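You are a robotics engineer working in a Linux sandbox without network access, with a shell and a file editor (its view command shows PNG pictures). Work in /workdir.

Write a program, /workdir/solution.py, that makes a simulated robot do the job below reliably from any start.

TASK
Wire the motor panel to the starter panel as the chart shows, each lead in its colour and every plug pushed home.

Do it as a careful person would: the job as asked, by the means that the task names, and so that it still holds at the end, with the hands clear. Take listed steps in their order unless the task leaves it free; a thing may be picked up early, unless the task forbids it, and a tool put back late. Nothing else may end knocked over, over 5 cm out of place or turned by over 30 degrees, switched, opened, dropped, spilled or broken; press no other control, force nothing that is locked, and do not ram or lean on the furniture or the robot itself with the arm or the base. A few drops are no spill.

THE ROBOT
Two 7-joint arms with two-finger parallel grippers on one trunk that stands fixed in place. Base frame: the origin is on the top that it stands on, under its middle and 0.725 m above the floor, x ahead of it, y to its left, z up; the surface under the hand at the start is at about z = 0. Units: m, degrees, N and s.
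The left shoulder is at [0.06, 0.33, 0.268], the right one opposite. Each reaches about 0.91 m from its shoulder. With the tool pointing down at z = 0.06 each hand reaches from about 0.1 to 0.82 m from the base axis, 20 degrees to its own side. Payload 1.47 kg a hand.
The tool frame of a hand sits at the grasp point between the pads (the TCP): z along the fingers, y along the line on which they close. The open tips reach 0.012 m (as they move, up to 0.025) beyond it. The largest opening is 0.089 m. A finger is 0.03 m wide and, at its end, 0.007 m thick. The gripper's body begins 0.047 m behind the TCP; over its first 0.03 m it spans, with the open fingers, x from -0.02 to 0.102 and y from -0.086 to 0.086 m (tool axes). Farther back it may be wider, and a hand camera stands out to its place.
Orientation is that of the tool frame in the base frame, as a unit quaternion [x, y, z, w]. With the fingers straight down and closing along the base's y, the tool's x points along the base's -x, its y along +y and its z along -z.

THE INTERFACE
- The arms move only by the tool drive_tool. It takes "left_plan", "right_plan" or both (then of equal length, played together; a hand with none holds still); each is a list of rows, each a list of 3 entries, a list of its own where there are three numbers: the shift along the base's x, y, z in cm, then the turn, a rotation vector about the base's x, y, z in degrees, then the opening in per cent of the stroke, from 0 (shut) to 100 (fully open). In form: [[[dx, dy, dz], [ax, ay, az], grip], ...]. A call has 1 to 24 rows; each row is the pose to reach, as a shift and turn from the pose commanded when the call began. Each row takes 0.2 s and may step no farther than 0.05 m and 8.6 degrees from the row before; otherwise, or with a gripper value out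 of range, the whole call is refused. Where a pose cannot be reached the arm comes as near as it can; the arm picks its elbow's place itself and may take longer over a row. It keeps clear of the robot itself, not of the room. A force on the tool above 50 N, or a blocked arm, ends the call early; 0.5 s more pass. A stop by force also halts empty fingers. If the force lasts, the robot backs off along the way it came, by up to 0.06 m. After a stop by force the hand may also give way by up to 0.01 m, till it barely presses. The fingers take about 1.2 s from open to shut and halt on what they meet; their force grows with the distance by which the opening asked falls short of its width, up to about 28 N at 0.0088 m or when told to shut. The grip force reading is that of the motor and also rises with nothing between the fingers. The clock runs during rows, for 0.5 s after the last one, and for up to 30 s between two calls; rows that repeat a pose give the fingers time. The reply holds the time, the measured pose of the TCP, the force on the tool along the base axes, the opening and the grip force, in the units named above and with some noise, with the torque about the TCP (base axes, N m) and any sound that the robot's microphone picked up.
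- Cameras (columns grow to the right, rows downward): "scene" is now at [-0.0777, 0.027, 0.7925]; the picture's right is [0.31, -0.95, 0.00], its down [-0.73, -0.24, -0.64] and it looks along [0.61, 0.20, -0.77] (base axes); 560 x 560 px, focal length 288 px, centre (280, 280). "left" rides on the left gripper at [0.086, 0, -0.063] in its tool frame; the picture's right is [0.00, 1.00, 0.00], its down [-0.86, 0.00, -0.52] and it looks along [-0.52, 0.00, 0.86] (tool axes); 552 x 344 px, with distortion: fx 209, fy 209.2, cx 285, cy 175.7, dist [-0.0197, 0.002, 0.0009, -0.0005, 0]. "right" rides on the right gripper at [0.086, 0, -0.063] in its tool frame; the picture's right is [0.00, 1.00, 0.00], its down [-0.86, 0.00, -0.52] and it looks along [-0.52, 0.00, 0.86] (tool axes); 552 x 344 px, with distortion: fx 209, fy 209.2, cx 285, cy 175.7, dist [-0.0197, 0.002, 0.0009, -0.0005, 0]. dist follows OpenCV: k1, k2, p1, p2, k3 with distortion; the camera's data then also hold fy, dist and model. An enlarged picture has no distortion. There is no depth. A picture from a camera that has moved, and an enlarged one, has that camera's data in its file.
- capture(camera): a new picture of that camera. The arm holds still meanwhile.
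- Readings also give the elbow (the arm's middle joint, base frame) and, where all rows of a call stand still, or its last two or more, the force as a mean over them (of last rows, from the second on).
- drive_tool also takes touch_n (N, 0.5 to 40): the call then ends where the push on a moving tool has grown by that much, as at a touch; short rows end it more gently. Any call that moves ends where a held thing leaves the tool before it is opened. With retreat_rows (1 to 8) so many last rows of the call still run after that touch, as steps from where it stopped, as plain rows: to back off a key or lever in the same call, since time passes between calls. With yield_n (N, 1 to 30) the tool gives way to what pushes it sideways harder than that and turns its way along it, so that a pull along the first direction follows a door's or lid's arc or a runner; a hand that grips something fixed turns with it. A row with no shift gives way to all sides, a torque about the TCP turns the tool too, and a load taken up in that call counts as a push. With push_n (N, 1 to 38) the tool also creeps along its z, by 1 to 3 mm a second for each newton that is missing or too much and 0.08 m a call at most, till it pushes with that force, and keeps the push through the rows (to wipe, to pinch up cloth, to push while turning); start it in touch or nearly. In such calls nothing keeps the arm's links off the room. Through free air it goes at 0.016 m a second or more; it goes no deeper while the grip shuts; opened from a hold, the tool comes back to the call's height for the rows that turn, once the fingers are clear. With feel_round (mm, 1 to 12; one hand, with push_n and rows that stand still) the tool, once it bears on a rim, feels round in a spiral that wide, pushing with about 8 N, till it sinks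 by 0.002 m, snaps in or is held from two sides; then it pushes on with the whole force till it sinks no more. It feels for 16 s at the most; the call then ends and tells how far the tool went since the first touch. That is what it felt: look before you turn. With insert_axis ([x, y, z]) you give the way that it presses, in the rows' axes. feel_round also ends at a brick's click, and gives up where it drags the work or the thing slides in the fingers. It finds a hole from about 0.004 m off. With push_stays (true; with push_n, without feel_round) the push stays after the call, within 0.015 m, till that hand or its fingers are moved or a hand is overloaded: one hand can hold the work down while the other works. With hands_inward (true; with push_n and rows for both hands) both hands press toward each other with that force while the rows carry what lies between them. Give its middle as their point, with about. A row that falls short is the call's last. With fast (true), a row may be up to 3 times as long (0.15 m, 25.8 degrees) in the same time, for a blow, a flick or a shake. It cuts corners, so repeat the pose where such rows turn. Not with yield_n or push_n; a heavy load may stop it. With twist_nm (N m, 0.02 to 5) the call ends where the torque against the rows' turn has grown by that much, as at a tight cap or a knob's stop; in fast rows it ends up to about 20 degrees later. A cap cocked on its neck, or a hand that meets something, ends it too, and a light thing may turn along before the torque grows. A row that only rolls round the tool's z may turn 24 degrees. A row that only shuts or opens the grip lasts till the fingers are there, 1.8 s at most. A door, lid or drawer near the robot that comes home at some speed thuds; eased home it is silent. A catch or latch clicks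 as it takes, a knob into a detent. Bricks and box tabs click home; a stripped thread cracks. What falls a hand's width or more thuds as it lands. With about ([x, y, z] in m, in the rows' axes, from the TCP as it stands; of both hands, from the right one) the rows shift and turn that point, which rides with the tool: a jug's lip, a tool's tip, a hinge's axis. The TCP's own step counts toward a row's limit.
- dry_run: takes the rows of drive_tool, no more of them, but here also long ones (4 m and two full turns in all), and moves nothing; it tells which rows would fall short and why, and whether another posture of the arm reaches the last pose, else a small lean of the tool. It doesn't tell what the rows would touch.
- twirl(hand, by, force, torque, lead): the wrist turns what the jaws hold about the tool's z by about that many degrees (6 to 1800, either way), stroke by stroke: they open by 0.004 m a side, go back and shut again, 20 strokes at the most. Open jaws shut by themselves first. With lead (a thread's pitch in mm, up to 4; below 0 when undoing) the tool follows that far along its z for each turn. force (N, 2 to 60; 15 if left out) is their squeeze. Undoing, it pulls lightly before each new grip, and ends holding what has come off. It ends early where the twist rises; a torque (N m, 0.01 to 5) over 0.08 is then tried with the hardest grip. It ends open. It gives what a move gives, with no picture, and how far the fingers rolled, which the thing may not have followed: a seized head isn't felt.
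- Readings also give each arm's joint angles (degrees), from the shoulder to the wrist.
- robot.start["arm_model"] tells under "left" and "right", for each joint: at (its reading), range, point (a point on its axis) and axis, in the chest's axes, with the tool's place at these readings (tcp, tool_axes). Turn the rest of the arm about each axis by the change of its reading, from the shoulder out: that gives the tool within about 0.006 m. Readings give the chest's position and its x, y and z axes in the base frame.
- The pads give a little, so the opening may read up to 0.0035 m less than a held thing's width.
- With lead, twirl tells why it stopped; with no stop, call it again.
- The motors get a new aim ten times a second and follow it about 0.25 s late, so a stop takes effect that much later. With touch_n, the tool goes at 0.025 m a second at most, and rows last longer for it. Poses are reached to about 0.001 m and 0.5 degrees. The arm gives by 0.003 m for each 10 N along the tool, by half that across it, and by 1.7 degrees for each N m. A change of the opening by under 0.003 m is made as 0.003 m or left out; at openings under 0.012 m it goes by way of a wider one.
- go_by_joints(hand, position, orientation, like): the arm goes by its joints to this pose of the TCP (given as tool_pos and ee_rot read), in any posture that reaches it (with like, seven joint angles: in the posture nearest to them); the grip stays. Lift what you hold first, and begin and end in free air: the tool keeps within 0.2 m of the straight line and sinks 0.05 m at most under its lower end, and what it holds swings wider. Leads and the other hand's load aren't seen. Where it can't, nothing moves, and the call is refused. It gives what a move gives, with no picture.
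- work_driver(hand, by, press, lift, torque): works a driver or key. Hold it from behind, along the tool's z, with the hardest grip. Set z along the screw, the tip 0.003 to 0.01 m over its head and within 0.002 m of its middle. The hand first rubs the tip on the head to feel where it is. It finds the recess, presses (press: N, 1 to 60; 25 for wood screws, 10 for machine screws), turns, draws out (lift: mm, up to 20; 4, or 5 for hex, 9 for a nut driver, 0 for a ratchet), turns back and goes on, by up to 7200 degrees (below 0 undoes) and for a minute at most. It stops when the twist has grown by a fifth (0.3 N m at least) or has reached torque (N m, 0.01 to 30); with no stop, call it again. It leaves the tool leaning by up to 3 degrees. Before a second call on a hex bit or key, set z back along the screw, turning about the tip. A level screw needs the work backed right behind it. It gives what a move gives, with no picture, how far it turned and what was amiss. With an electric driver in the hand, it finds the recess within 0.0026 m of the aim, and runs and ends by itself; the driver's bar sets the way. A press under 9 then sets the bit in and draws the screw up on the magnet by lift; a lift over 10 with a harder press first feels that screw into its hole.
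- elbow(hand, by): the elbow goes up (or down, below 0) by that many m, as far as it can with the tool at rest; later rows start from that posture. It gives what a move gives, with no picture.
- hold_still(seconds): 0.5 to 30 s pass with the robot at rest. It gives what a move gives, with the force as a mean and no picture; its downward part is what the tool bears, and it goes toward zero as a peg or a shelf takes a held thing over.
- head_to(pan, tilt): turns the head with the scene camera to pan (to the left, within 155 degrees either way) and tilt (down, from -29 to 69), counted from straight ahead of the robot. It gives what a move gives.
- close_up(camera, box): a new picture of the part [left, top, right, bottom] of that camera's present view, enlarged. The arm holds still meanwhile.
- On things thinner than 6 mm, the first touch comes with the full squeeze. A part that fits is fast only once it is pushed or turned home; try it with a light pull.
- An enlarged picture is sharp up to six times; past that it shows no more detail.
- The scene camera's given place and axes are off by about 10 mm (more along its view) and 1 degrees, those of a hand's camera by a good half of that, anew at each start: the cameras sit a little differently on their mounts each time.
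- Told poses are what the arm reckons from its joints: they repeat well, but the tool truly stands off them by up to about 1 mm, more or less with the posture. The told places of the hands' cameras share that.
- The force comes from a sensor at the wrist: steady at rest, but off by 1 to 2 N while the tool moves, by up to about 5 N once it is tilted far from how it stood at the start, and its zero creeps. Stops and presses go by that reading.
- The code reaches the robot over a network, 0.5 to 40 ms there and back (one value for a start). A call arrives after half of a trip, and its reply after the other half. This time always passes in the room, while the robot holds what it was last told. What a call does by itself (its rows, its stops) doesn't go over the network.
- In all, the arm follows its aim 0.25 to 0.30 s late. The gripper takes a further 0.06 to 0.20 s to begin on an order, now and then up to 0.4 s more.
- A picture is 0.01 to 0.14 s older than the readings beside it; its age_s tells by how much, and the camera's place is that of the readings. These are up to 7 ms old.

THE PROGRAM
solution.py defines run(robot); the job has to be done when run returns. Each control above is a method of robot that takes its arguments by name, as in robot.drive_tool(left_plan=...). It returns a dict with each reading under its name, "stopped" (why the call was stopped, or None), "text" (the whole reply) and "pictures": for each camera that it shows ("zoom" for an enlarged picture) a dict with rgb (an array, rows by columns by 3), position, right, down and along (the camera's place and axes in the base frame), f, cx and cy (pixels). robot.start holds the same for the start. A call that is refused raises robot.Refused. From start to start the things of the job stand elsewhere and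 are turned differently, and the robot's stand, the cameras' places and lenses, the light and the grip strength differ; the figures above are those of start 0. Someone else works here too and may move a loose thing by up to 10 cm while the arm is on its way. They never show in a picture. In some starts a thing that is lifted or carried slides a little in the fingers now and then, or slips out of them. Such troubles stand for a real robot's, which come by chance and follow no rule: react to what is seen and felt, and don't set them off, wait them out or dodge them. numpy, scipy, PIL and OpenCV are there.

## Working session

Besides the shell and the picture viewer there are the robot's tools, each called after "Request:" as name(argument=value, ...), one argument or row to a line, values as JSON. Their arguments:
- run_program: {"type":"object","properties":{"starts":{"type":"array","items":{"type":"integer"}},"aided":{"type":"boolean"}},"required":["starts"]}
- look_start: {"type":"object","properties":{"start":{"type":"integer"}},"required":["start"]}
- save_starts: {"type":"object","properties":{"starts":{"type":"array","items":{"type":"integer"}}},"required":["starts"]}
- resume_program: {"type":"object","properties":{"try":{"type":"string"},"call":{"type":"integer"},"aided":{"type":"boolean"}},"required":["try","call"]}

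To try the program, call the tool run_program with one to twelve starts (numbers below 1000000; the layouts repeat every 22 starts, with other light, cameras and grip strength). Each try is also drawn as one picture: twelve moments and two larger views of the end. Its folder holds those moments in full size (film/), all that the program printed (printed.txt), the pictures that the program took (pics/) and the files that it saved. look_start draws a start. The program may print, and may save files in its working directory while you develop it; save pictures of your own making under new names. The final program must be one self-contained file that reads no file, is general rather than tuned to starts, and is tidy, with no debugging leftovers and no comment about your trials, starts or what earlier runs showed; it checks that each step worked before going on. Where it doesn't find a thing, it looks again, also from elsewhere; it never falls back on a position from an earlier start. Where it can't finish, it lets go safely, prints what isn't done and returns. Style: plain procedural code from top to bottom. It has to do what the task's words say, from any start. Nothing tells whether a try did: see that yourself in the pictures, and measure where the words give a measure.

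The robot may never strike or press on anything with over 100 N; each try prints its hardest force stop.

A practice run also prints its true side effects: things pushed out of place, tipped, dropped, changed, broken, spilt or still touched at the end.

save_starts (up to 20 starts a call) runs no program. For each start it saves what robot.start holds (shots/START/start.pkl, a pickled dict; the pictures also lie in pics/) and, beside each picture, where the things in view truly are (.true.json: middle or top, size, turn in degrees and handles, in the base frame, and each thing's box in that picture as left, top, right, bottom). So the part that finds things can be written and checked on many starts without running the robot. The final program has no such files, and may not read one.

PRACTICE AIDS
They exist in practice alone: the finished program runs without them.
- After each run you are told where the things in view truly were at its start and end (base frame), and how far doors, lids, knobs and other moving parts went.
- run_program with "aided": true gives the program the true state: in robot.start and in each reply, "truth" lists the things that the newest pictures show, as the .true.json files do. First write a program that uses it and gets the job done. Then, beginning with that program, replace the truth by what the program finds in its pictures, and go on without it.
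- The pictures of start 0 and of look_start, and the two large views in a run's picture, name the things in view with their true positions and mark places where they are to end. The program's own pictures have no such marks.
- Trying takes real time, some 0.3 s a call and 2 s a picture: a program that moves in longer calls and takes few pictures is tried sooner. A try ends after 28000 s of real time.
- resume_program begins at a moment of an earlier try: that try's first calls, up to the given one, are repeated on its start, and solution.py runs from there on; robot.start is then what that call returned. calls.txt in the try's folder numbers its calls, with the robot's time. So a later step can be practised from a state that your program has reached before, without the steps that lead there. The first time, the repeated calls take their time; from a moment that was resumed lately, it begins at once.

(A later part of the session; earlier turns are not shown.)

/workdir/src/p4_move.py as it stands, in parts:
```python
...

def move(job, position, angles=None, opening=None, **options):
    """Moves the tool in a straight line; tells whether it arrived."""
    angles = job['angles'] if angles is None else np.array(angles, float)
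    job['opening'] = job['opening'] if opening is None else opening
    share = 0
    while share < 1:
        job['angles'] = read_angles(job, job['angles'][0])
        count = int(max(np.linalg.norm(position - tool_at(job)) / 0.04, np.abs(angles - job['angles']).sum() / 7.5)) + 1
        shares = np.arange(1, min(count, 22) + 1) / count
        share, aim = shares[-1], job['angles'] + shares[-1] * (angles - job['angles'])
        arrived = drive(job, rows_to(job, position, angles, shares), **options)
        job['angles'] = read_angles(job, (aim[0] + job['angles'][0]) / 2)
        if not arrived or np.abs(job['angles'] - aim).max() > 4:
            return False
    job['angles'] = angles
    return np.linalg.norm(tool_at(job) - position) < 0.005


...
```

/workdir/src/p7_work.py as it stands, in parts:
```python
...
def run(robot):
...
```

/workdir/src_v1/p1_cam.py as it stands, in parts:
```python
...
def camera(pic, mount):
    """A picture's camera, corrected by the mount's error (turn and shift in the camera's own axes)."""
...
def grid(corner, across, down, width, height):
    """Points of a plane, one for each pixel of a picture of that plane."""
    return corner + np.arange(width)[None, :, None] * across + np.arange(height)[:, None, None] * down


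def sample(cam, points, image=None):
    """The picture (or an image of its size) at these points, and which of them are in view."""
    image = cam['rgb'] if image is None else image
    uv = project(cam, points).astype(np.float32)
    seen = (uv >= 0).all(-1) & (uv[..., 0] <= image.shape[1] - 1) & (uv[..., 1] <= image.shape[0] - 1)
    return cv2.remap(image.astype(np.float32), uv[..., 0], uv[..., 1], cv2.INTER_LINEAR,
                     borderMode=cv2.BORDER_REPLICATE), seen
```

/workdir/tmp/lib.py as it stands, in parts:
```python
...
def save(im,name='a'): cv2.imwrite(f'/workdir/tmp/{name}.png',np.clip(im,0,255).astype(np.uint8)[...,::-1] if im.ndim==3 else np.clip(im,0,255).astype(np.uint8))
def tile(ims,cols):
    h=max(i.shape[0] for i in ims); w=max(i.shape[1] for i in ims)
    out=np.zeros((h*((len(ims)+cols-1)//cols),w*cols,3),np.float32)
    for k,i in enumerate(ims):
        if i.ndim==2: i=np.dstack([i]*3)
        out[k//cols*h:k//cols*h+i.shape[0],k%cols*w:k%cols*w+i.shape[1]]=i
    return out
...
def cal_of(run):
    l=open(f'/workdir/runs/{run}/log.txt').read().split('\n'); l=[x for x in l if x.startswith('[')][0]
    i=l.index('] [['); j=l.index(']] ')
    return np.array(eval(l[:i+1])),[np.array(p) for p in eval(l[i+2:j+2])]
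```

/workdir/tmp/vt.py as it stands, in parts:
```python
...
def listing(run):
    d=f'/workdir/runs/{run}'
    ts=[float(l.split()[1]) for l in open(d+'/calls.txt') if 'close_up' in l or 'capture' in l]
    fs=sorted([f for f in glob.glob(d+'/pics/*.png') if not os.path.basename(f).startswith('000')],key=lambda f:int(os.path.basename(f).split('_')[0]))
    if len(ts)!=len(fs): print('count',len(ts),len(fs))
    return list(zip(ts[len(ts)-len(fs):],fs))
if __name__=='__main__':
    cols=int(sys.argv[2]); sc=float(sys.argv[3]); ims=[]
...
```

```bash
cd /workdir && sed -n '434,492p' runs/018_start2/log.txt | cut -c1-250 | sed 's/stopped in row . (left hand): the force on the tool//'; sed -n '332,369p' runs/018_start7/log.txt | cut -c1-250
```

```text
STEP {'plug': ('brown', array([0.515, 0.248]), -83), 'socket': 13, 'landing': array([0.496, 0.3  ])}
       692.2 [0.5059, 0.2464, 0.1454] [-84.  -0.   0.] F [-0.5, 0.1, 1.1] w 0.0211  J [-71, 36, 89, 126, -43, 61, 48]
   near [(array([0.515 , 0.2484]), -83, 0.96, 0.0)]
       693.3 [0.5267, 0.2501, 0.1127] [-83.   0.   0.] F [-0.6, 0.4, 0.0] w 0.0211  J [-62, 40, 80, 122, -46, 59, 49]
       694.3 [0.5254, 0.249, 0.0514] [-83.  -0.  -0.] F [-0.3, 0.6, 0.6] w 0.0211  J [-56, 43, 70, 124, -54, 53, 54]
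       695.8 [0.526, 0.2499, 0.027] [-83.  -0.  -0.] F [-0.9, 0.2, 1.2] w 0.0211  J [-53, 45, 65, 124, -57, 50, 55]
       697.0 [0.5259, 0.2499, 0.028] [-83.  -0.  -0.] F [-1.0, 0.5, 1.1] w 0.0124  J [-53, 45, 66, 124, -57, 51, 55]
       698.1 [0.5262, 0.2498, 0.1096] [-83.   0.   0.] F [-0.1, 0.4, 0.8] w 0.0124  J [-62, 40, 79, 122, -46, 59, 49]
       703.4 [0.5259, 0.2503, 0.3001] [80.  0. -0.] F [-0.6, 0.4, 0.6] w 0.0124  J [-78, -12, 81, 106, 13, 76, 170]
       708.8 [0.5259, 0.2498, 0.4949] [80.  0. -0.] F [-0.7, 0.2, 0.4] w 0.0124  J [-120, -25, 99, 57, 28, 116, 163]
       714.1 [0.5457, 0.3253, 0.4947] [80.  5.  1.] F [-0.7, -0.4, 0.7] w 0.0124  J [-122, -22, 97, 63, 25, 108, 155]
       719.5 [0.7164, 0.3249, 0.2599] [80.  5.  1.] F [-0.5, 0.0, 1.1] w 0.0124  J [-146, -48, 117, 63, 43, 85, 151]
       722.5 [0.7356, 0.137, 0.1447] [0. 0. 0.] F [-0.3, 0.4, 0.9] w 0.0124  J [-148, -64, 135, 42, 40, 84, 94]
       723.4 [0.7364, 0.1251, 0.0933] [ 0. -0.  0.] F [-0.2, -0.4, 1.3] w 0.0124  J [-146, -67, 135, 45, 42, 79, 93]
       724.9 [0.7355, 0.1208, 0.0719] [ 0. -0. -0.] F [-0.3, 0.0, 1.1] w 0.0124  J [-146, -68, 138, 46, 40, 77, 94]
       730.4 [0.7344, 0.1088, 0.0746] [ 0. -3. -1.] F [-0.8, 1.3, 1.2] w 0.0124 ['the left tool went since the first touch: [-0.0012, -0.0058, 0.0041]', 'stopped in row 3 (left hand): it sank and bears again, or is held from two sides; the commanded 
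       731.1 [0.734, 0.1103, 0.0731] [ 0. -0. -0.] F [-1.4, 1.4, 1.1] w 0.0124  J [-146, -69, 137, 44, 40, 78, 95]
       734.1 [0.7347, 0.1078, 0.0734] [ 0. -1. -1.] F [-10.6, 23.0, 5.7] w 0.0127  J [-148, -72, 137, 38, 40, 81, 98]
       735.2 [0.7344, 0.1051, 0.0714] [ 0.  0. -0.] F [1.1, -2.7, -1.1] w 0.0124 [" changed by as much as was asked; the commanded pose now lies on the row's line"] J [-146, -70, 137, 43, 42, 78, 96]
       736.1 [0.7344, 0.1073, 0.0723] [ 0. -0. -0.] F [-0.8, 0.3, 1.0] w 0.0216  J [-146, -70, 137, 42, 41, 79, 96]
       737.5 [0.7357, 0.1279, 0.0709] [0. 0. 0.] F [-0.6, -0.1, 1.1] w 0.0216  J [-145, -68, 136, 48, 42, 76, 92]
       738.7 [0.7356, 0.1281, 0.0707] [0. 0. 0.] F [-0.6, 0.0, 0.8] w 0.0124  J [-145, -68, 136, 48, 42, 76, 92]
       741.6 [0.7358, 0.1175, 0.069] [ 0. -2. -1.] F [-10.3, 20.8, 3.6] w 0.0127  J [-147, -71, 135, 41, 41, 80, 96]
       744.6 [0.7349, 0.1034, 0.0681] [ 1. -2. -1.] F [-15.9, 29.5, 5.7] w 0.0127 ['heard: snap'] J [-149, -75, 135, 32, 41, 83, 100]
! second push heard: snap
       745.8 [0.7343, 0.104, 0.067] [0. 0. 0.] F [-1.8, 0.5, 1.3] w 0.0127 [" changed by as much as was asked; the commanded pose now lies on the row's line"] J [-144, -72, 131, 43, 47, 79, 94]
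       747.0 [0.7343, 0.1041, 0.067] [0. 0. 0.] F [-0.1, 0.5, 1.0] w 0.0216  J [-144, -72, 131, 43, 47, 79, 94]
       748.6 [0.735, 0.104, 0.0922] [0. 0. 0.] F [-0.4, 0.1, 1.0] w 0.0216  J [-145, -71, 130, 40, 47, 82, 95]
       749.5 [0.7342, 0.1037, 0.144] [0. 0. 0.] F [-0.6, -0.1, 0.4] w 0.0216  J [-149, -70, 130, 30, 46, 90, 98]
       751.3 [0.5558, 0.1802, 0.2761] [  0. -15.   0.] F [-1.1, -0.5, 0.7] w 0.0888  J [-95, -41, 94, 93, 26, 84, 88]
survey 1 
      brown [0.756 0.098] yaw 7 s0.54/0.98 t50.0
   plan [(6, 'UN'), (50, 'BROWN')]
       754.2 [0.688, 0.1748, 0.3886] [  0. -16.  15.] F [-1.1, -0.2, 0.8] w 0.0888  J [-130, -49, 105, 46, 33, 94, 92]
       759.5 [0.2772, 0.1762, 0.3861] [ -0. -16.   0.] F [-0.6, 0.1, 0.2] w 0.0888  J [-35, -58, 42, 118, 20, 108, 88]
       762.6 [0.501, 0.1787, 0.2454] [  0. -16.  -1.] F [-0.8, -0.2, 0.5] w 0.0888  J [-79, -39, 87, 108, 23, 78, 91]
       767.6 [0.7752, 0.1387, 0.2411] [ -0. -16.  20.] F [-1.6, -0.4, 0.9] w 0.0888  J [-136, -64, 113, 44, 38, 76, 99]
       773.8 [0.2073, 0.0909, 0.2457] [  0. -16.   0.] F [-0.6, 0.4, 1.0] w 0.0888  J [-16, -62, 56, 135, 32, 96, 110]
survey 5 
      brown [0.613 0.377] yaw -140 s0.56/0.95 t13.5 
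      black [0.822 0.128] yaw -15 s0.85/1.00 t50.0 
      black [0.874 0.111] yaw -15 s0.85/1.00 t50.0 
      grey [0.27  0.135] yaw 2 s0.83/0.98 t13.6 
      grey [0.326 0.134] yaw 0 s0.78/0.96 t13.2 
      blue [0.575 0.224] yaw 3 s0.93/0.83 t0.0 
      blue [0.627 0.386] yaw 153 s0.58/0.80 t13.8
   plan [(6, 'UN'), (13.5, 'BROWN')]
STEP {'unplug': 13, 'socket': 13, 'landing': array([0.516, 0.3  ])}
       782.5 [0.7343, 0.1003, 0.1444] [-0.  0. -0.] F [-0.3, -0.3, 1.0] w 0.0208  J [16, 67, 10, 27, -9, 86, 111]
       783.3 [0.7344, 0.1003, 0.1448] [-0.  0. -0.] F [-0.6, -0.3, 1.2] w 0.0208 ['left hand out of reach, approached as far as the arm can: row 1 (row 1: the arm is stretched; short by 0.013 m and 0.0 degrees)'] J [16, 67, 10, 27, -9, 86, 111]
       784.0 [0.7344, 0.1003, 0.1448] [-0.  0. -0.] F [-0.5, -0.6, 0.8] w 0.0208  J [16, 67, 10, 27, -9, 86, 111]
       785.0 [0.7332, 0.1004, 0.1547] [ 0.  0. -0.] F [-0.4, 0.0, 1.0] w 0.0208 ['left hand out of reach, approached as far as the arm can: row 1 (row 1: the arm is stretched; short by 0.015 m and 0.0 degrees)'] J [17, 68, 9, 24, -8, 89, 111]
       785.8 [0.7334, 0.1006, 0.1544] [ 0. -0.  0.] F [0.0, -0.1, 1.1] w 0.0208  J [17, 69, 9, 21, -9, 90, 111]
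       788.8 [0.3686, 0.0041, 0.2231] [  0. -10.  -0.] F [-0.4, -0.1, 0.6] w 0.0883  J [30, 2, 20, 114, -7, 72, 143]
       792.0 [0.6478, 0.0051, 0.2247] [ -0. -10.  10.] F [-0.7, 0.3, 1.3] w 0.0883  J [26, 42, 13, 60, -23, 78, 131]
! proud [1.5, 1.5, 1.4, None, None, None, None, None, None, 1.5, 1.4, None, None, 1.8]
       794.8 [0.5553, 0.1798, 0.2751] [  0. -16.   0.] F [-0.5, 0.3, 0.5] w 0.0883  J [14, 13, 10, 94, -17, 81, 119]
survey 1 
      brown [0.758 0.098] yaw 7 s0.55/0.99 t50.0
       539.1 [0.7448, 0.325, 0.2597] [80. 10.  2.] F [0.0, -0.1, 0.1] w 0.0124  J [170, -38, -163, 62, -12, 71, 176]
       542.3 [0.7345, 0.1376, 0.1464] [ 0. -0. -0.] F [-0.2, 0.1, 0.3] w 0.0124  J [175, -71, -110, 40, -62, 92, 123]
       543.2 [0.7345, 0.1247, 0.0889] [-0. -0.  0.] F [-0.1, -0.3, 0.2] w 0.0124  J [174, -75, -112, 45, -64, 86, 125]
       544.6 [0.7348, 0.1205, 0.0713] [ 0.  0. -0.] F [0.1, -0.5, 0.5] w 0.0124  J [175, -77, -112, 44, -64, 85, 126]
       557.1 [0.7338, 0.1093, 0.0703] [ 0. -0. -0.] F [0.1, 2.9, -1.3] w 0.0124 ['left hand out of reach, approached as far as the arm can: row 3 (row 3: joint 1 at its end (1 is at the shoulder); short by 0.0 m '] J [176, -79, -106, 42, -71, 88, 126
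       557.9 [0.7341, 0.1086, 0.0706] [-0. -0.  0.] F [0.9, 2.5, -1.3] w 0.0124  J [175, -85, -91, 42, -86, 93, 127]
       558.7 [0.7342, 0.1051, 0.0703] [-0. -0.  0.] F [1.9, 2.1, -1.2] w 0.0124 ['left hand out of reach, approached as far as the arm can: row 1 (row 1: joint 1 at its end (1 is at the shoulder); short by 0.0 m '] J [176, -85, -91, 42, -86, 93, 127]
       560.0 [0.7326, 0.1029, 0.0705] [-0.  0.  0.] F [-0.1, -0.2, 0.2] w 0.0216  J [175, -85, -91, 44, -86, 92, 128]
       561.6 [0.7358, 0.1274, 0.0716] [-0. -0. -0.] F [0.2, -0.4, 0.5] w 0.0216  J [173, -85, -91, 44, -85, 93, 126]
       563.0 [0.7359, 0.1275, 0.0717] [-0. -0. -0.] F [0.2, -0.2, 0.3] w 0.0124  J [173, -84, -91, 44, -85, 93, 126]
       564.4 [0.7366, 0.1264, 0.0703] [ 1. -1. -0.] F [-3.7, 17.5, 1.4] w 0.0128 ['left hand out of reach, approached as far as the arm can: row 4 (row 4: joint 1 at its end (1 is at the shoulder); short by 0.0 m '] J [175, -84, -92, 41, -86, 94, 127
       565.1 [0.7362, 0.1248, 0.0699] [ 1. -2. -0.] F [-3.2, 18.7, 1.1] w 0.0128 ['left hand out of reach, approached as far as the arm can: row 1 (row 1: joint 1 at its end (1 is at the shoulder); short by 0.0 m '] J [175, -84, -92, 42, -86, 94, 127
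! second push 
       565.9 [0.7365, 0.125, 0.0695] [-0.  0. -0.] F [-1.7, 13.1, 0.2] w 0.0128  J [174, -85, -92, 43, -85, 93, 126]
       567.9 [0.7362, 0.125, 0.0696] [-0. -0. -0.] F [-0.2, -0.1, 0.1] w 0.0216  J [174, -85, -92, 43, -85, 93, 126]
       569.4 [0.7349, 0.1139, 0.0964] [-1.  1.  0.] F [0.1, -0.2, 0.1] w 0.0216  J [174, -83, -90, 42, -84, 94, 126]
       570.4 [0.7335, 0.1145, 0.1252] [-0.  1.  1.] F [-0.1, -0.4, 0.2] w 0.0216 ['left hand out of reach, approached as far as the arm can: row 2 (row 2: joint 1 at its end (1 is at the shoulder); short by 0.02 m'] J [175, -80, -90, 41, -83, 96, 126
       573.0 [0.3672, 0.0058, 0.222] [ -0. -10.  -0.] F [0.0, -0.1, -0.3] w 0.0888  J [154, -49, -81, 110, -49, 93, 175]
       576.0 [0.6125, 0.0047, 0.2235] [ -0. -10.   8.] F [-0.1, -0.3, 0.5] w 0.0888 ['left hand out of reach, approached as far as the arm can: row 7 (row 7: joint 1 at its end (1 is at the shoulder); short by 0.034 '] J [176, -66, -90, 67, -80, 104,
! posture
       576.8 [0.613, 0.006, 0.2303] [ 0. -9.  9.] F [0.2, -0.1, -0.1] w 0.0888 ['left hand out of reach, approached as far as the arm can: row 1 (row 1: joint 1 at its end (1 is at the shoulder); short by 0.032 '] J [175, -66, -89, 67, -80, 105, 153]
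! proud [1.4, None, 1.4, 1.4, None, None, None, None, 2.0, None, 1.4, None, None, 6.2]
! press 13
       583.0 [0.7349, 0.1276, 0.1459] [ 0.  0. -0.] F [-0.1, -0.1, 0.3] w 0.0216  J [21, 60, -11, 39, 10, 82, 104]
       583.9 [0.7345, 0.1282, 0.1562] [ 0. -0.  0.] F [0.0, -0.2, 0.4] w 0.0216  J [21, 59, -11, 40, 10, 82, 104]
       584.9 [0.7349, 0.1276, 0.0947] [-0.  0.  0.] F [-0.1, 0.0, 0.5] w 0.0216  J [22, 59, -11, 49, 10, 72, 103]
       586.4 [0.7341, 0.1275, 0.0707] [ 0. -0. -0.] F [0.0, -0.1, 0.4] w 0.0216  J [22, 61, -11, 50, 10, 70, 103]
       587.5 [0.7339, 0.1283, 0.0711] [ 0. -0. -0.] F [-0.6, 1.2, 1.0] w 0.0124  J [22, 61, -11, 50, 10, 70, 103]
       590.5 [0.7356, 0.1201, 0.0693] [ 1. -2. -0.] F [-5.5, 23.6, 2.9] w 0.0128  J [23, 65, -12, 44, 9, 74, 106]
       591.2 [0.7356, 0.1207, 0.0686] [-0.  0.  0.] F [-2.5, 18.4, 0.8] w 0.0128  J [22, 62, -11, 48, 10, 70, 103]
       592.6 [0.7355, 0.1208, 0.0687] [-0.  0.  0.] F [-0.1, -0.4, 0.0] w 0.0216  J [22, 62, -11, 48, 10, 70, 103]
       594.2 [0.7333, 0.1048, 0.0954] [-0.  2.  0.] F [-0.2, -0.1, 0.2] w 0.0216  J [22, 61, -10, 46, 11, 73, 104]
       595.1 [0.7341, 0.105, 0.1452] [-0.  0.  0.] F [0.1, -0.8, 0.6] w 0.0216  J [22, 63, -11, 34, 10, 83, 106]
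       597.1 [0.5538, 0.1791, 0.276] [  0. -16.  -0.] F [0.2, -0.2, 0.5] w 0.0888  J [40, 13, -19, 94, -11, 80, 114]
survey 1 
      brown [0.508 0.321] yaw -96 s0.94/1.00 t0.0
   plan [(0.0, 'BROWN'), (6, 'UN')]
STEP {'plug': ('brown', array([0.508, 0.321]), -96), 'socket': 6}
```

```bash
cd /workdir && cat > tmp/sv.py <<'EOF'
import sys,re,glob
from vt import listing
from lib import *
# usage: sv.py cols run:t ...  top-down views of the survey pictures just before these times
def top(run,t,n=2,x0=0.1,x1=0.92,y0=0.06,y1=0.44,step=0.0017):
    L=[f for tt,f in listing(run) if tt<=t+0.6]; mount,panels=cal_of(run)
    P=[p for p in map(loadf,L[-6:]) if p['position'][2]>0.3 and p['position'][1]>0.15][-n:]
    pts=grid(np.array([x0,y1,0.006]),np.array([step,0,0]),np.array([0,-step,0]),int((x1-x0)/step),int((y1-y0)/step))
    out=np.zeros(pts.shape,np.float32); best=np.full(pts.shape[:2],9.)
    for p in P:
        c=camera(p,mount); im,seen=sample(c,pts,cv2.GaussianBlur(c['rgb'],(0,0),0.6)); d=np.linalg.norm(pts-c['at'],axis=2)+10*~seen
        out[d<best]=im[d<best]; best=np.minimum(best,d)
    cv2.putText(out,'%s %d'%(run[9:],t),(4,14),0,0.5,(255,0,255),1)
    for y in (0.25,0.3,0.35): cv2.line(out,(0,int((y1-y)/step)),(8,int((y1-y)/step)),(255,0,255),1)
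    return out
if __name__=='__main__':
    ims=[]
    for a in sys.argv[3:]:
        s,t,*n=a.split(':'); ims.append(top(f'{sys.argv[1]}_start{s}',float(t),*map(int,n)))
    save(tile(ims,int(sys.argv[2])))
EOF
cd tmp && python sv.py 018 3 2:430 2:1212 7:502 7:858 11:180 11:514 14:425 14:571 14:935 2:340:1 14:204:1 14:1008:1 11:247:1 14:335:1 11:404:1
```

```text
(no output)
```

View /workdir/tmp/a.png

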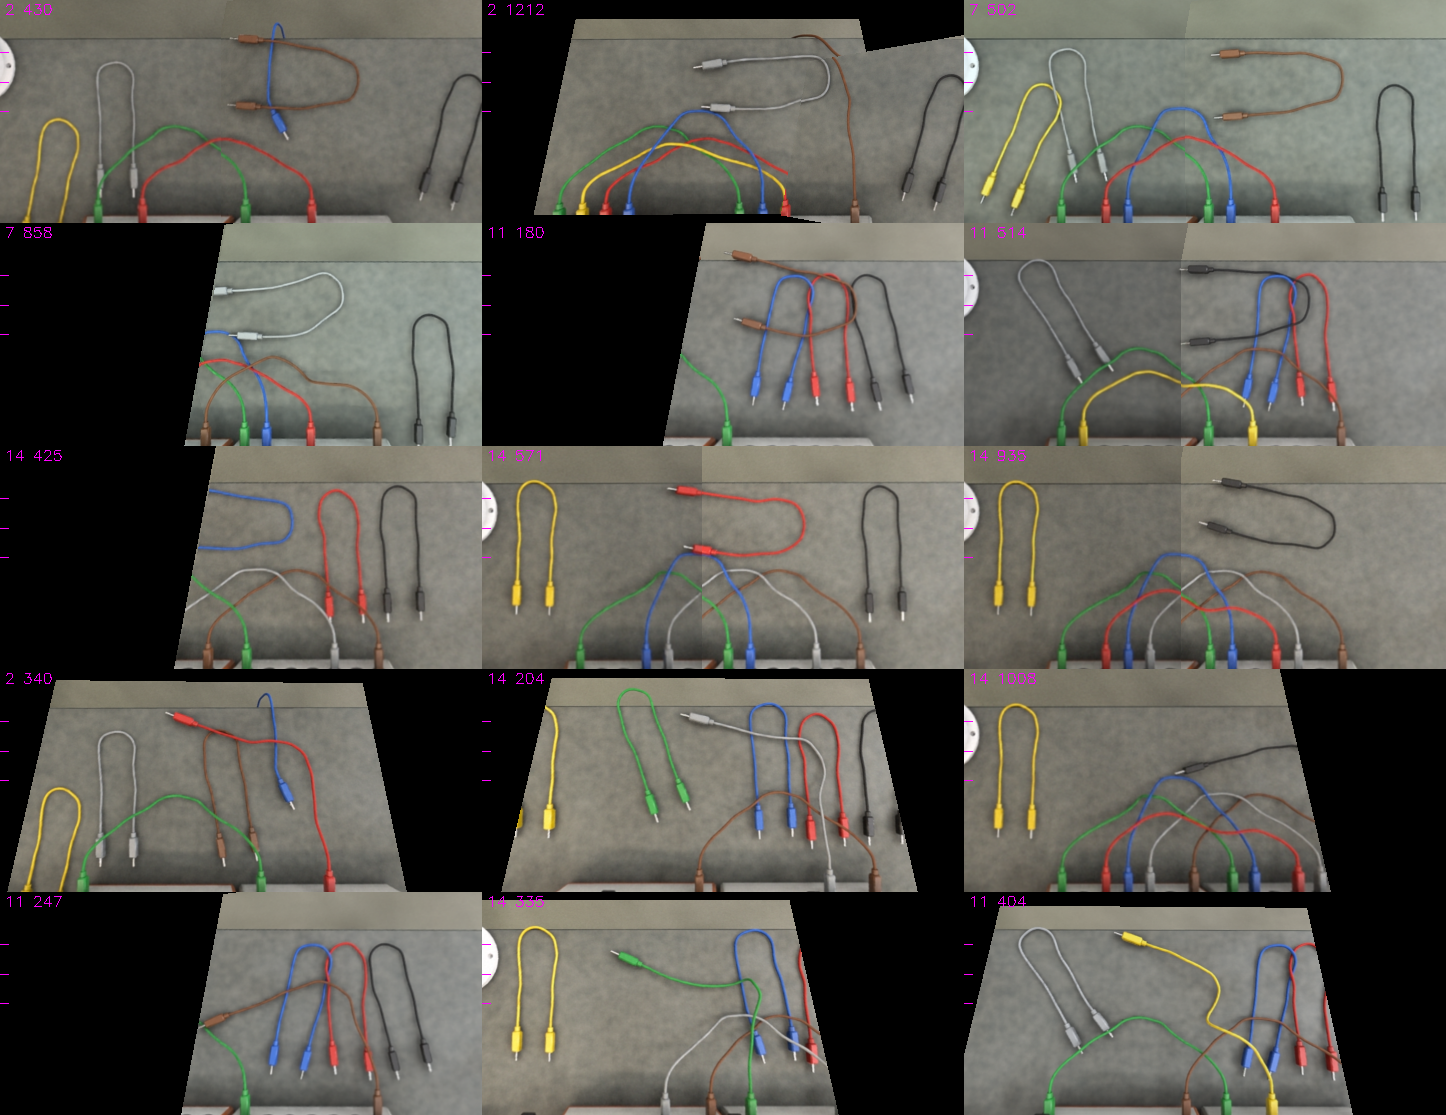

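```bash
cd /workdir && f(){ sed -n "$2" runs/018_start$1/log.txt | cut -c1-230 | sed 's/stopped in row . (left hand): the force on the tool//; s/J \[.*//'; echo; }; f 14 163,180p; f 14 474,490p; f 2 172,186p; f 7 606,625p;  python tmp/vt.py 018_start14 3 0.9 241-275 789-819
```

```text
STEP {'plug': ('green', array([0.39 , 0.209]), 18), 'socket': 7, 'landing': array([0.331, 0.301])}
       249.2 [0.3919, 0.2, 0.145] [18. -0.  0.] F [-0.4, 0.2, -0.1] w 0.0213  
   near [(array([0.3895, 0.2075]), 18, 0.97, 0.0)]
       250.6 [0.387, 0.2183, 0.1125] [18. -0. -0.] F [-0.2, 0.1, 0.0] w 0.0213  
       251.6 [0.3855, 0.2176, 0.0514] [19.  0. -0.] F [-0.2, 0.1, 0.3] w 0.0213  
       253.1 [0.3862, 0.2187, 0.0274] [18.  0. -0.] F [-0.2, 0.1, 0.0] w 0.0213  
       254.5 [0.3862, 0.2187, 0.0273] [18.  0.  0.] F [-0.1, 0.3, -0.1] w 0.0125  
       255.7 [0.3861, 0.2192, 0.1106] [18.  0. -0.] F [-0.3, -0.1, -0.3] w 0.0125  
       257.6 [0.3869, 0.2196, 0.2531] [65. -0. -0.] F [-0.2, 0.0, -0.7] w 0.0125 ['left hand out of reach, approached as far as the arm can: row 7 (row 7: joint 3, 7 at its end (1 is at the shoulder); short by 0.0'] 
! not inserted
       258.4 [0.3869, 0.2197, 0.2531] [65. -0. -0.] F [-0.2, 0.0, -0.7] w 0.0125  
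       260.4 [0.562, 0.3259, 0.1458] [60. -0.  0.] F [-0.4, 0.1, -0.3] w 0.0125  
       261.1 [0.5609, 0.3269, 0.1174] [60.  0. -0.] F [-0.4, 0.1, -0.2] w 0.0125  
       262.1 [0.5611, 0.3252, 0.0566] [60. -0.  0.] F [-0.4, 0.1, -0.2] w 0.0125  
       263.6 [0.5613, 0.3255, 0.0328] [60. -0.  0.] F [-0.5, 0.1, 0.0] w 0.0125  
       264.6 [0.5616, 0.3257, 0.0325] [60. -0.  0.] F [-0.4, 0.2, 0.0] w 0.0215  
       266.2 [0.5614, 0.3252, 0.0574] [60.  0. -0.] F [-0.4, 0.1, -0.1] w 0.0215  
       267.5 [0.5612, 0.3259, 0.1453] [60. -0. -0.] F [-0.3, 0.2, -0.1] w 0.0215  

STEP {'plug': ('red', array([0.416, 0.335]), -92), 'socket': 2}
       793.9 [0.4062, 0.3347, 0.1449] [-91.  -0.   0.] F [-0.5, -0.5, -0.2] w 0.0208  
   near [(array([0.4148, 0.3334]), -93, 0.84, 0.0)]
       795.2 [0.4263, 0.333, 0.1127] [-93.   0.  -0.] F [-0.6, -0.2, -0.2] w 0.0208  
       796.2 [0.4253, 0.3327, 0.0513] [-93.  -0.   0.] F [-0.6, -0.2, -0.6] w 0.0208  
       797.7 [0.4257, 0.3326, 0.028] [-93.  -0.   0.] F [-0.5, -0.3, -0.2] w 0.0208  
       798.9 [0.4254, 0.3334, 0.0278] [-93.  -0.   0.] F [-0.5, -0.2, -0.2] w 0.0173  
       800.1 [0.4254, 0.3334, 0.0278] [-93.  -0.   0.] F [-0.4, -0.3, -0.1] w 0.0215  
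       800.9 [0.4267, 0.3326, 0.032] [-93.  -0.  -0.] F [-0.4, -0.3, -0.3] w 0.0215  
       802.2 [0.4268, 0.3324, 0.0326] [-93.  -0.  -0.] F [-0.4, -1.6, 2.0] w 0.014  
       803.2 [0.4259, 0.3321, 0.0316] [-93.  -0.  -0.] F [-0.3, -0.2, -0.3] w 0.0227  
       804.0 [0.426, 0.3321, 0.0317] [-93.  -0.  -0.] F [-0.4, -0.3, -0.2] w 0.0227  
       805.6 [0.4264, 0.3328, 0.0562] [-93.   0.   0.] F [-0.3, -0.2, -0.3] w 0.0227  
       806.7 [0.426, 0.3329, 0.1461] [-93.  -0.  -0.] F [-0.6, -0.2, -0.1] w 0.0227  
       810.5 [0.4544, 0.18, 0.2753] [ -0. -16.   0.] F [-1.0, -0.3, 0.2] w 0.0885  
survey 1 
      red [0.415 0.337] yaw -92 s0.87/1.00 t3.0

STEP {'plug': ('blue', array([0.584, 0.232]), 25), 'socket': 8, 'landing': array([0.356, 0.3  ])}
       256.6 [0.5891, 0.2242, 0.1446] [25.  0. -1.] F [0.5, 0.5, 1.0] w 0.0211  
   near [(array([0.5852, 0.2337]), 27, 0.95, 0.0)]
       257.9 [0.5805, 0.2429, 0.1133] [27. -0.  0.] F [0.4, 1.1, -0.2] w 0.0211  
       258.9 [0.5799, 0.2435, 0.0507] [27. -0.  0.] F [0.5, 0.8, 0.8] w 0.0211  
       260.4 [0.5801, 0.2438, 0.0273] [27.  0.  0.] F [0.2, 0.3, 0.4] w 0.0211  
       261.7 [0.58, 0.2439, 0.0272] [27.  0.  0.] F [0.1, 0.5, 0.7] w 0.0124  
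       262.9 [0.5804, 0.2438, 0.1104] [27. -0. -0.] F [0.0, 0.5, -0.2] w 0.0127  
       263.6 [0.5795, 0.2431, 0.1275] [32. -0. -0.] F [0.5, 1.1, -0.7] w 0.0 ['heard: thud', 'stopped in row 1 (left hand): the held thing left the tool; the commanded pose is now the measured one'] 
! not inserted
       264.7 [0.5796, 0.2432, 0.1276] [32. -0. -0.] F [0.3, 1.3, -0.1] w 0.0208  
       266.3 [0.5791, 0.2433, 0.1527] [32. -0. -0.] F [0.0, 0.8, 0.2] w 0.0208  
       267.1 [0.5791, 0.2433, 0.1525] [32. -0. -0.] F [0.2, 0.5, 0.3] w 0.0208  
       269.4 [0.3691, 0.0041, 0.2229] [ -0. -10.  -0.] F [-0.3, 0.9, -0.2] w 0.0888  
       272.3 [0.6481, 0.0052, 0.2241] [  0. -10.  10.] F [-0.7, 1.2, 0.4] w 0.0888  

STEP {'point': array([0.33 , 0.391]), 'pose': (-217.49999999999994, 0), 'colour': 'yellow', 'landing': array([0.418, 0.3  ]), 'buried': False}
       954.5 [0.4555, 0.3143, 0.2438] [-141.   -6.    5.] F [-0.1, -0.1, 0.1] w 0.0156  
       957.5 [0.3297, 0.3905, 0.1661] [-218.    0.   -0.] F [0.0, -0.2, 0.4] w 0.0156  
       958.4 [0.3285, 0.3906, 0.1094] [-218.   -0.    0.] F [-0.2, -0.3, 0.4] w 0.0156  
       959.4 [0.33, 0.3907, 0.0481] [-217.   -0.    0.] F [-0.2, -0.1, 0.4] w 0.0156  
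       960.9 [0.3292, 0.3907, 0.0255] [-217.    0.   -0.] F [-0.3, 0.1, 1.4] w 0.0156  
       961.8 [0.3296, 0.3904, 0.0255] [-217.    0.   -0.] F [-0.3, 0.1, 1.2] w 0.0156 [" changed by as much as was asked; the commanded pose now lies on the row's line"] 
       963.0 [0.3295, 0.3904, 0.0255] [-217.    0.   -0.] F [-0.2, -0.2, 0.1] w 0.0028  
       963.7 [0.3295, 0.39, 0.0376] [-217.    0.   -1.] F [0.0, 0.0, 0.2] w 0.0028  
       964.7 [0.3294, 0.3902, 0.1099] [-217.    0.   -0.] F [0.0, 0.1, 0.0] w 0.0028  
       966.5 [0.3301, 0.3901, 0.1257] [-180.    0.    0.] F [-0.2, -0.4, -0.1] w 0.0028  
       971.8 [0.3296, 0.3102, 0.319] [-180.   -0.    0.] F [-0.2, -0.1, -0.2] w 0.0028  
       977.2 [0.4176, 0.3092, 0.3206] [-180.    0.   -0.] F [-0.1, -0.2, -0.2] w 0.0028  
       982.6 [0.6331, 0.3101, 0.0499] [-180.    0.    0.] F [-0.1, -0.4, 0.3] w 0.0028  
       983.7 [0.6334, 0.3098, 0.0362] [-180.    0.    0.] F [0.1, -0.2, 0.5] w 0.0028  
       984.9 [0.6334, 0.3098, 0.036] [-180.    0.    0.] F [0.3, -0.1, 0.2] w 0.022  
       986.4 [0.6331, 0.3095, 0.0609] [-180.    0.    0.] F [0.0, -0.4, 0.2] w 0.0216  
       987.6 [0.6331, 0.3098, 0.1454] [-180.    0.    0.] F [0.4, -0.3, -0.2] w 0.0216  
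```

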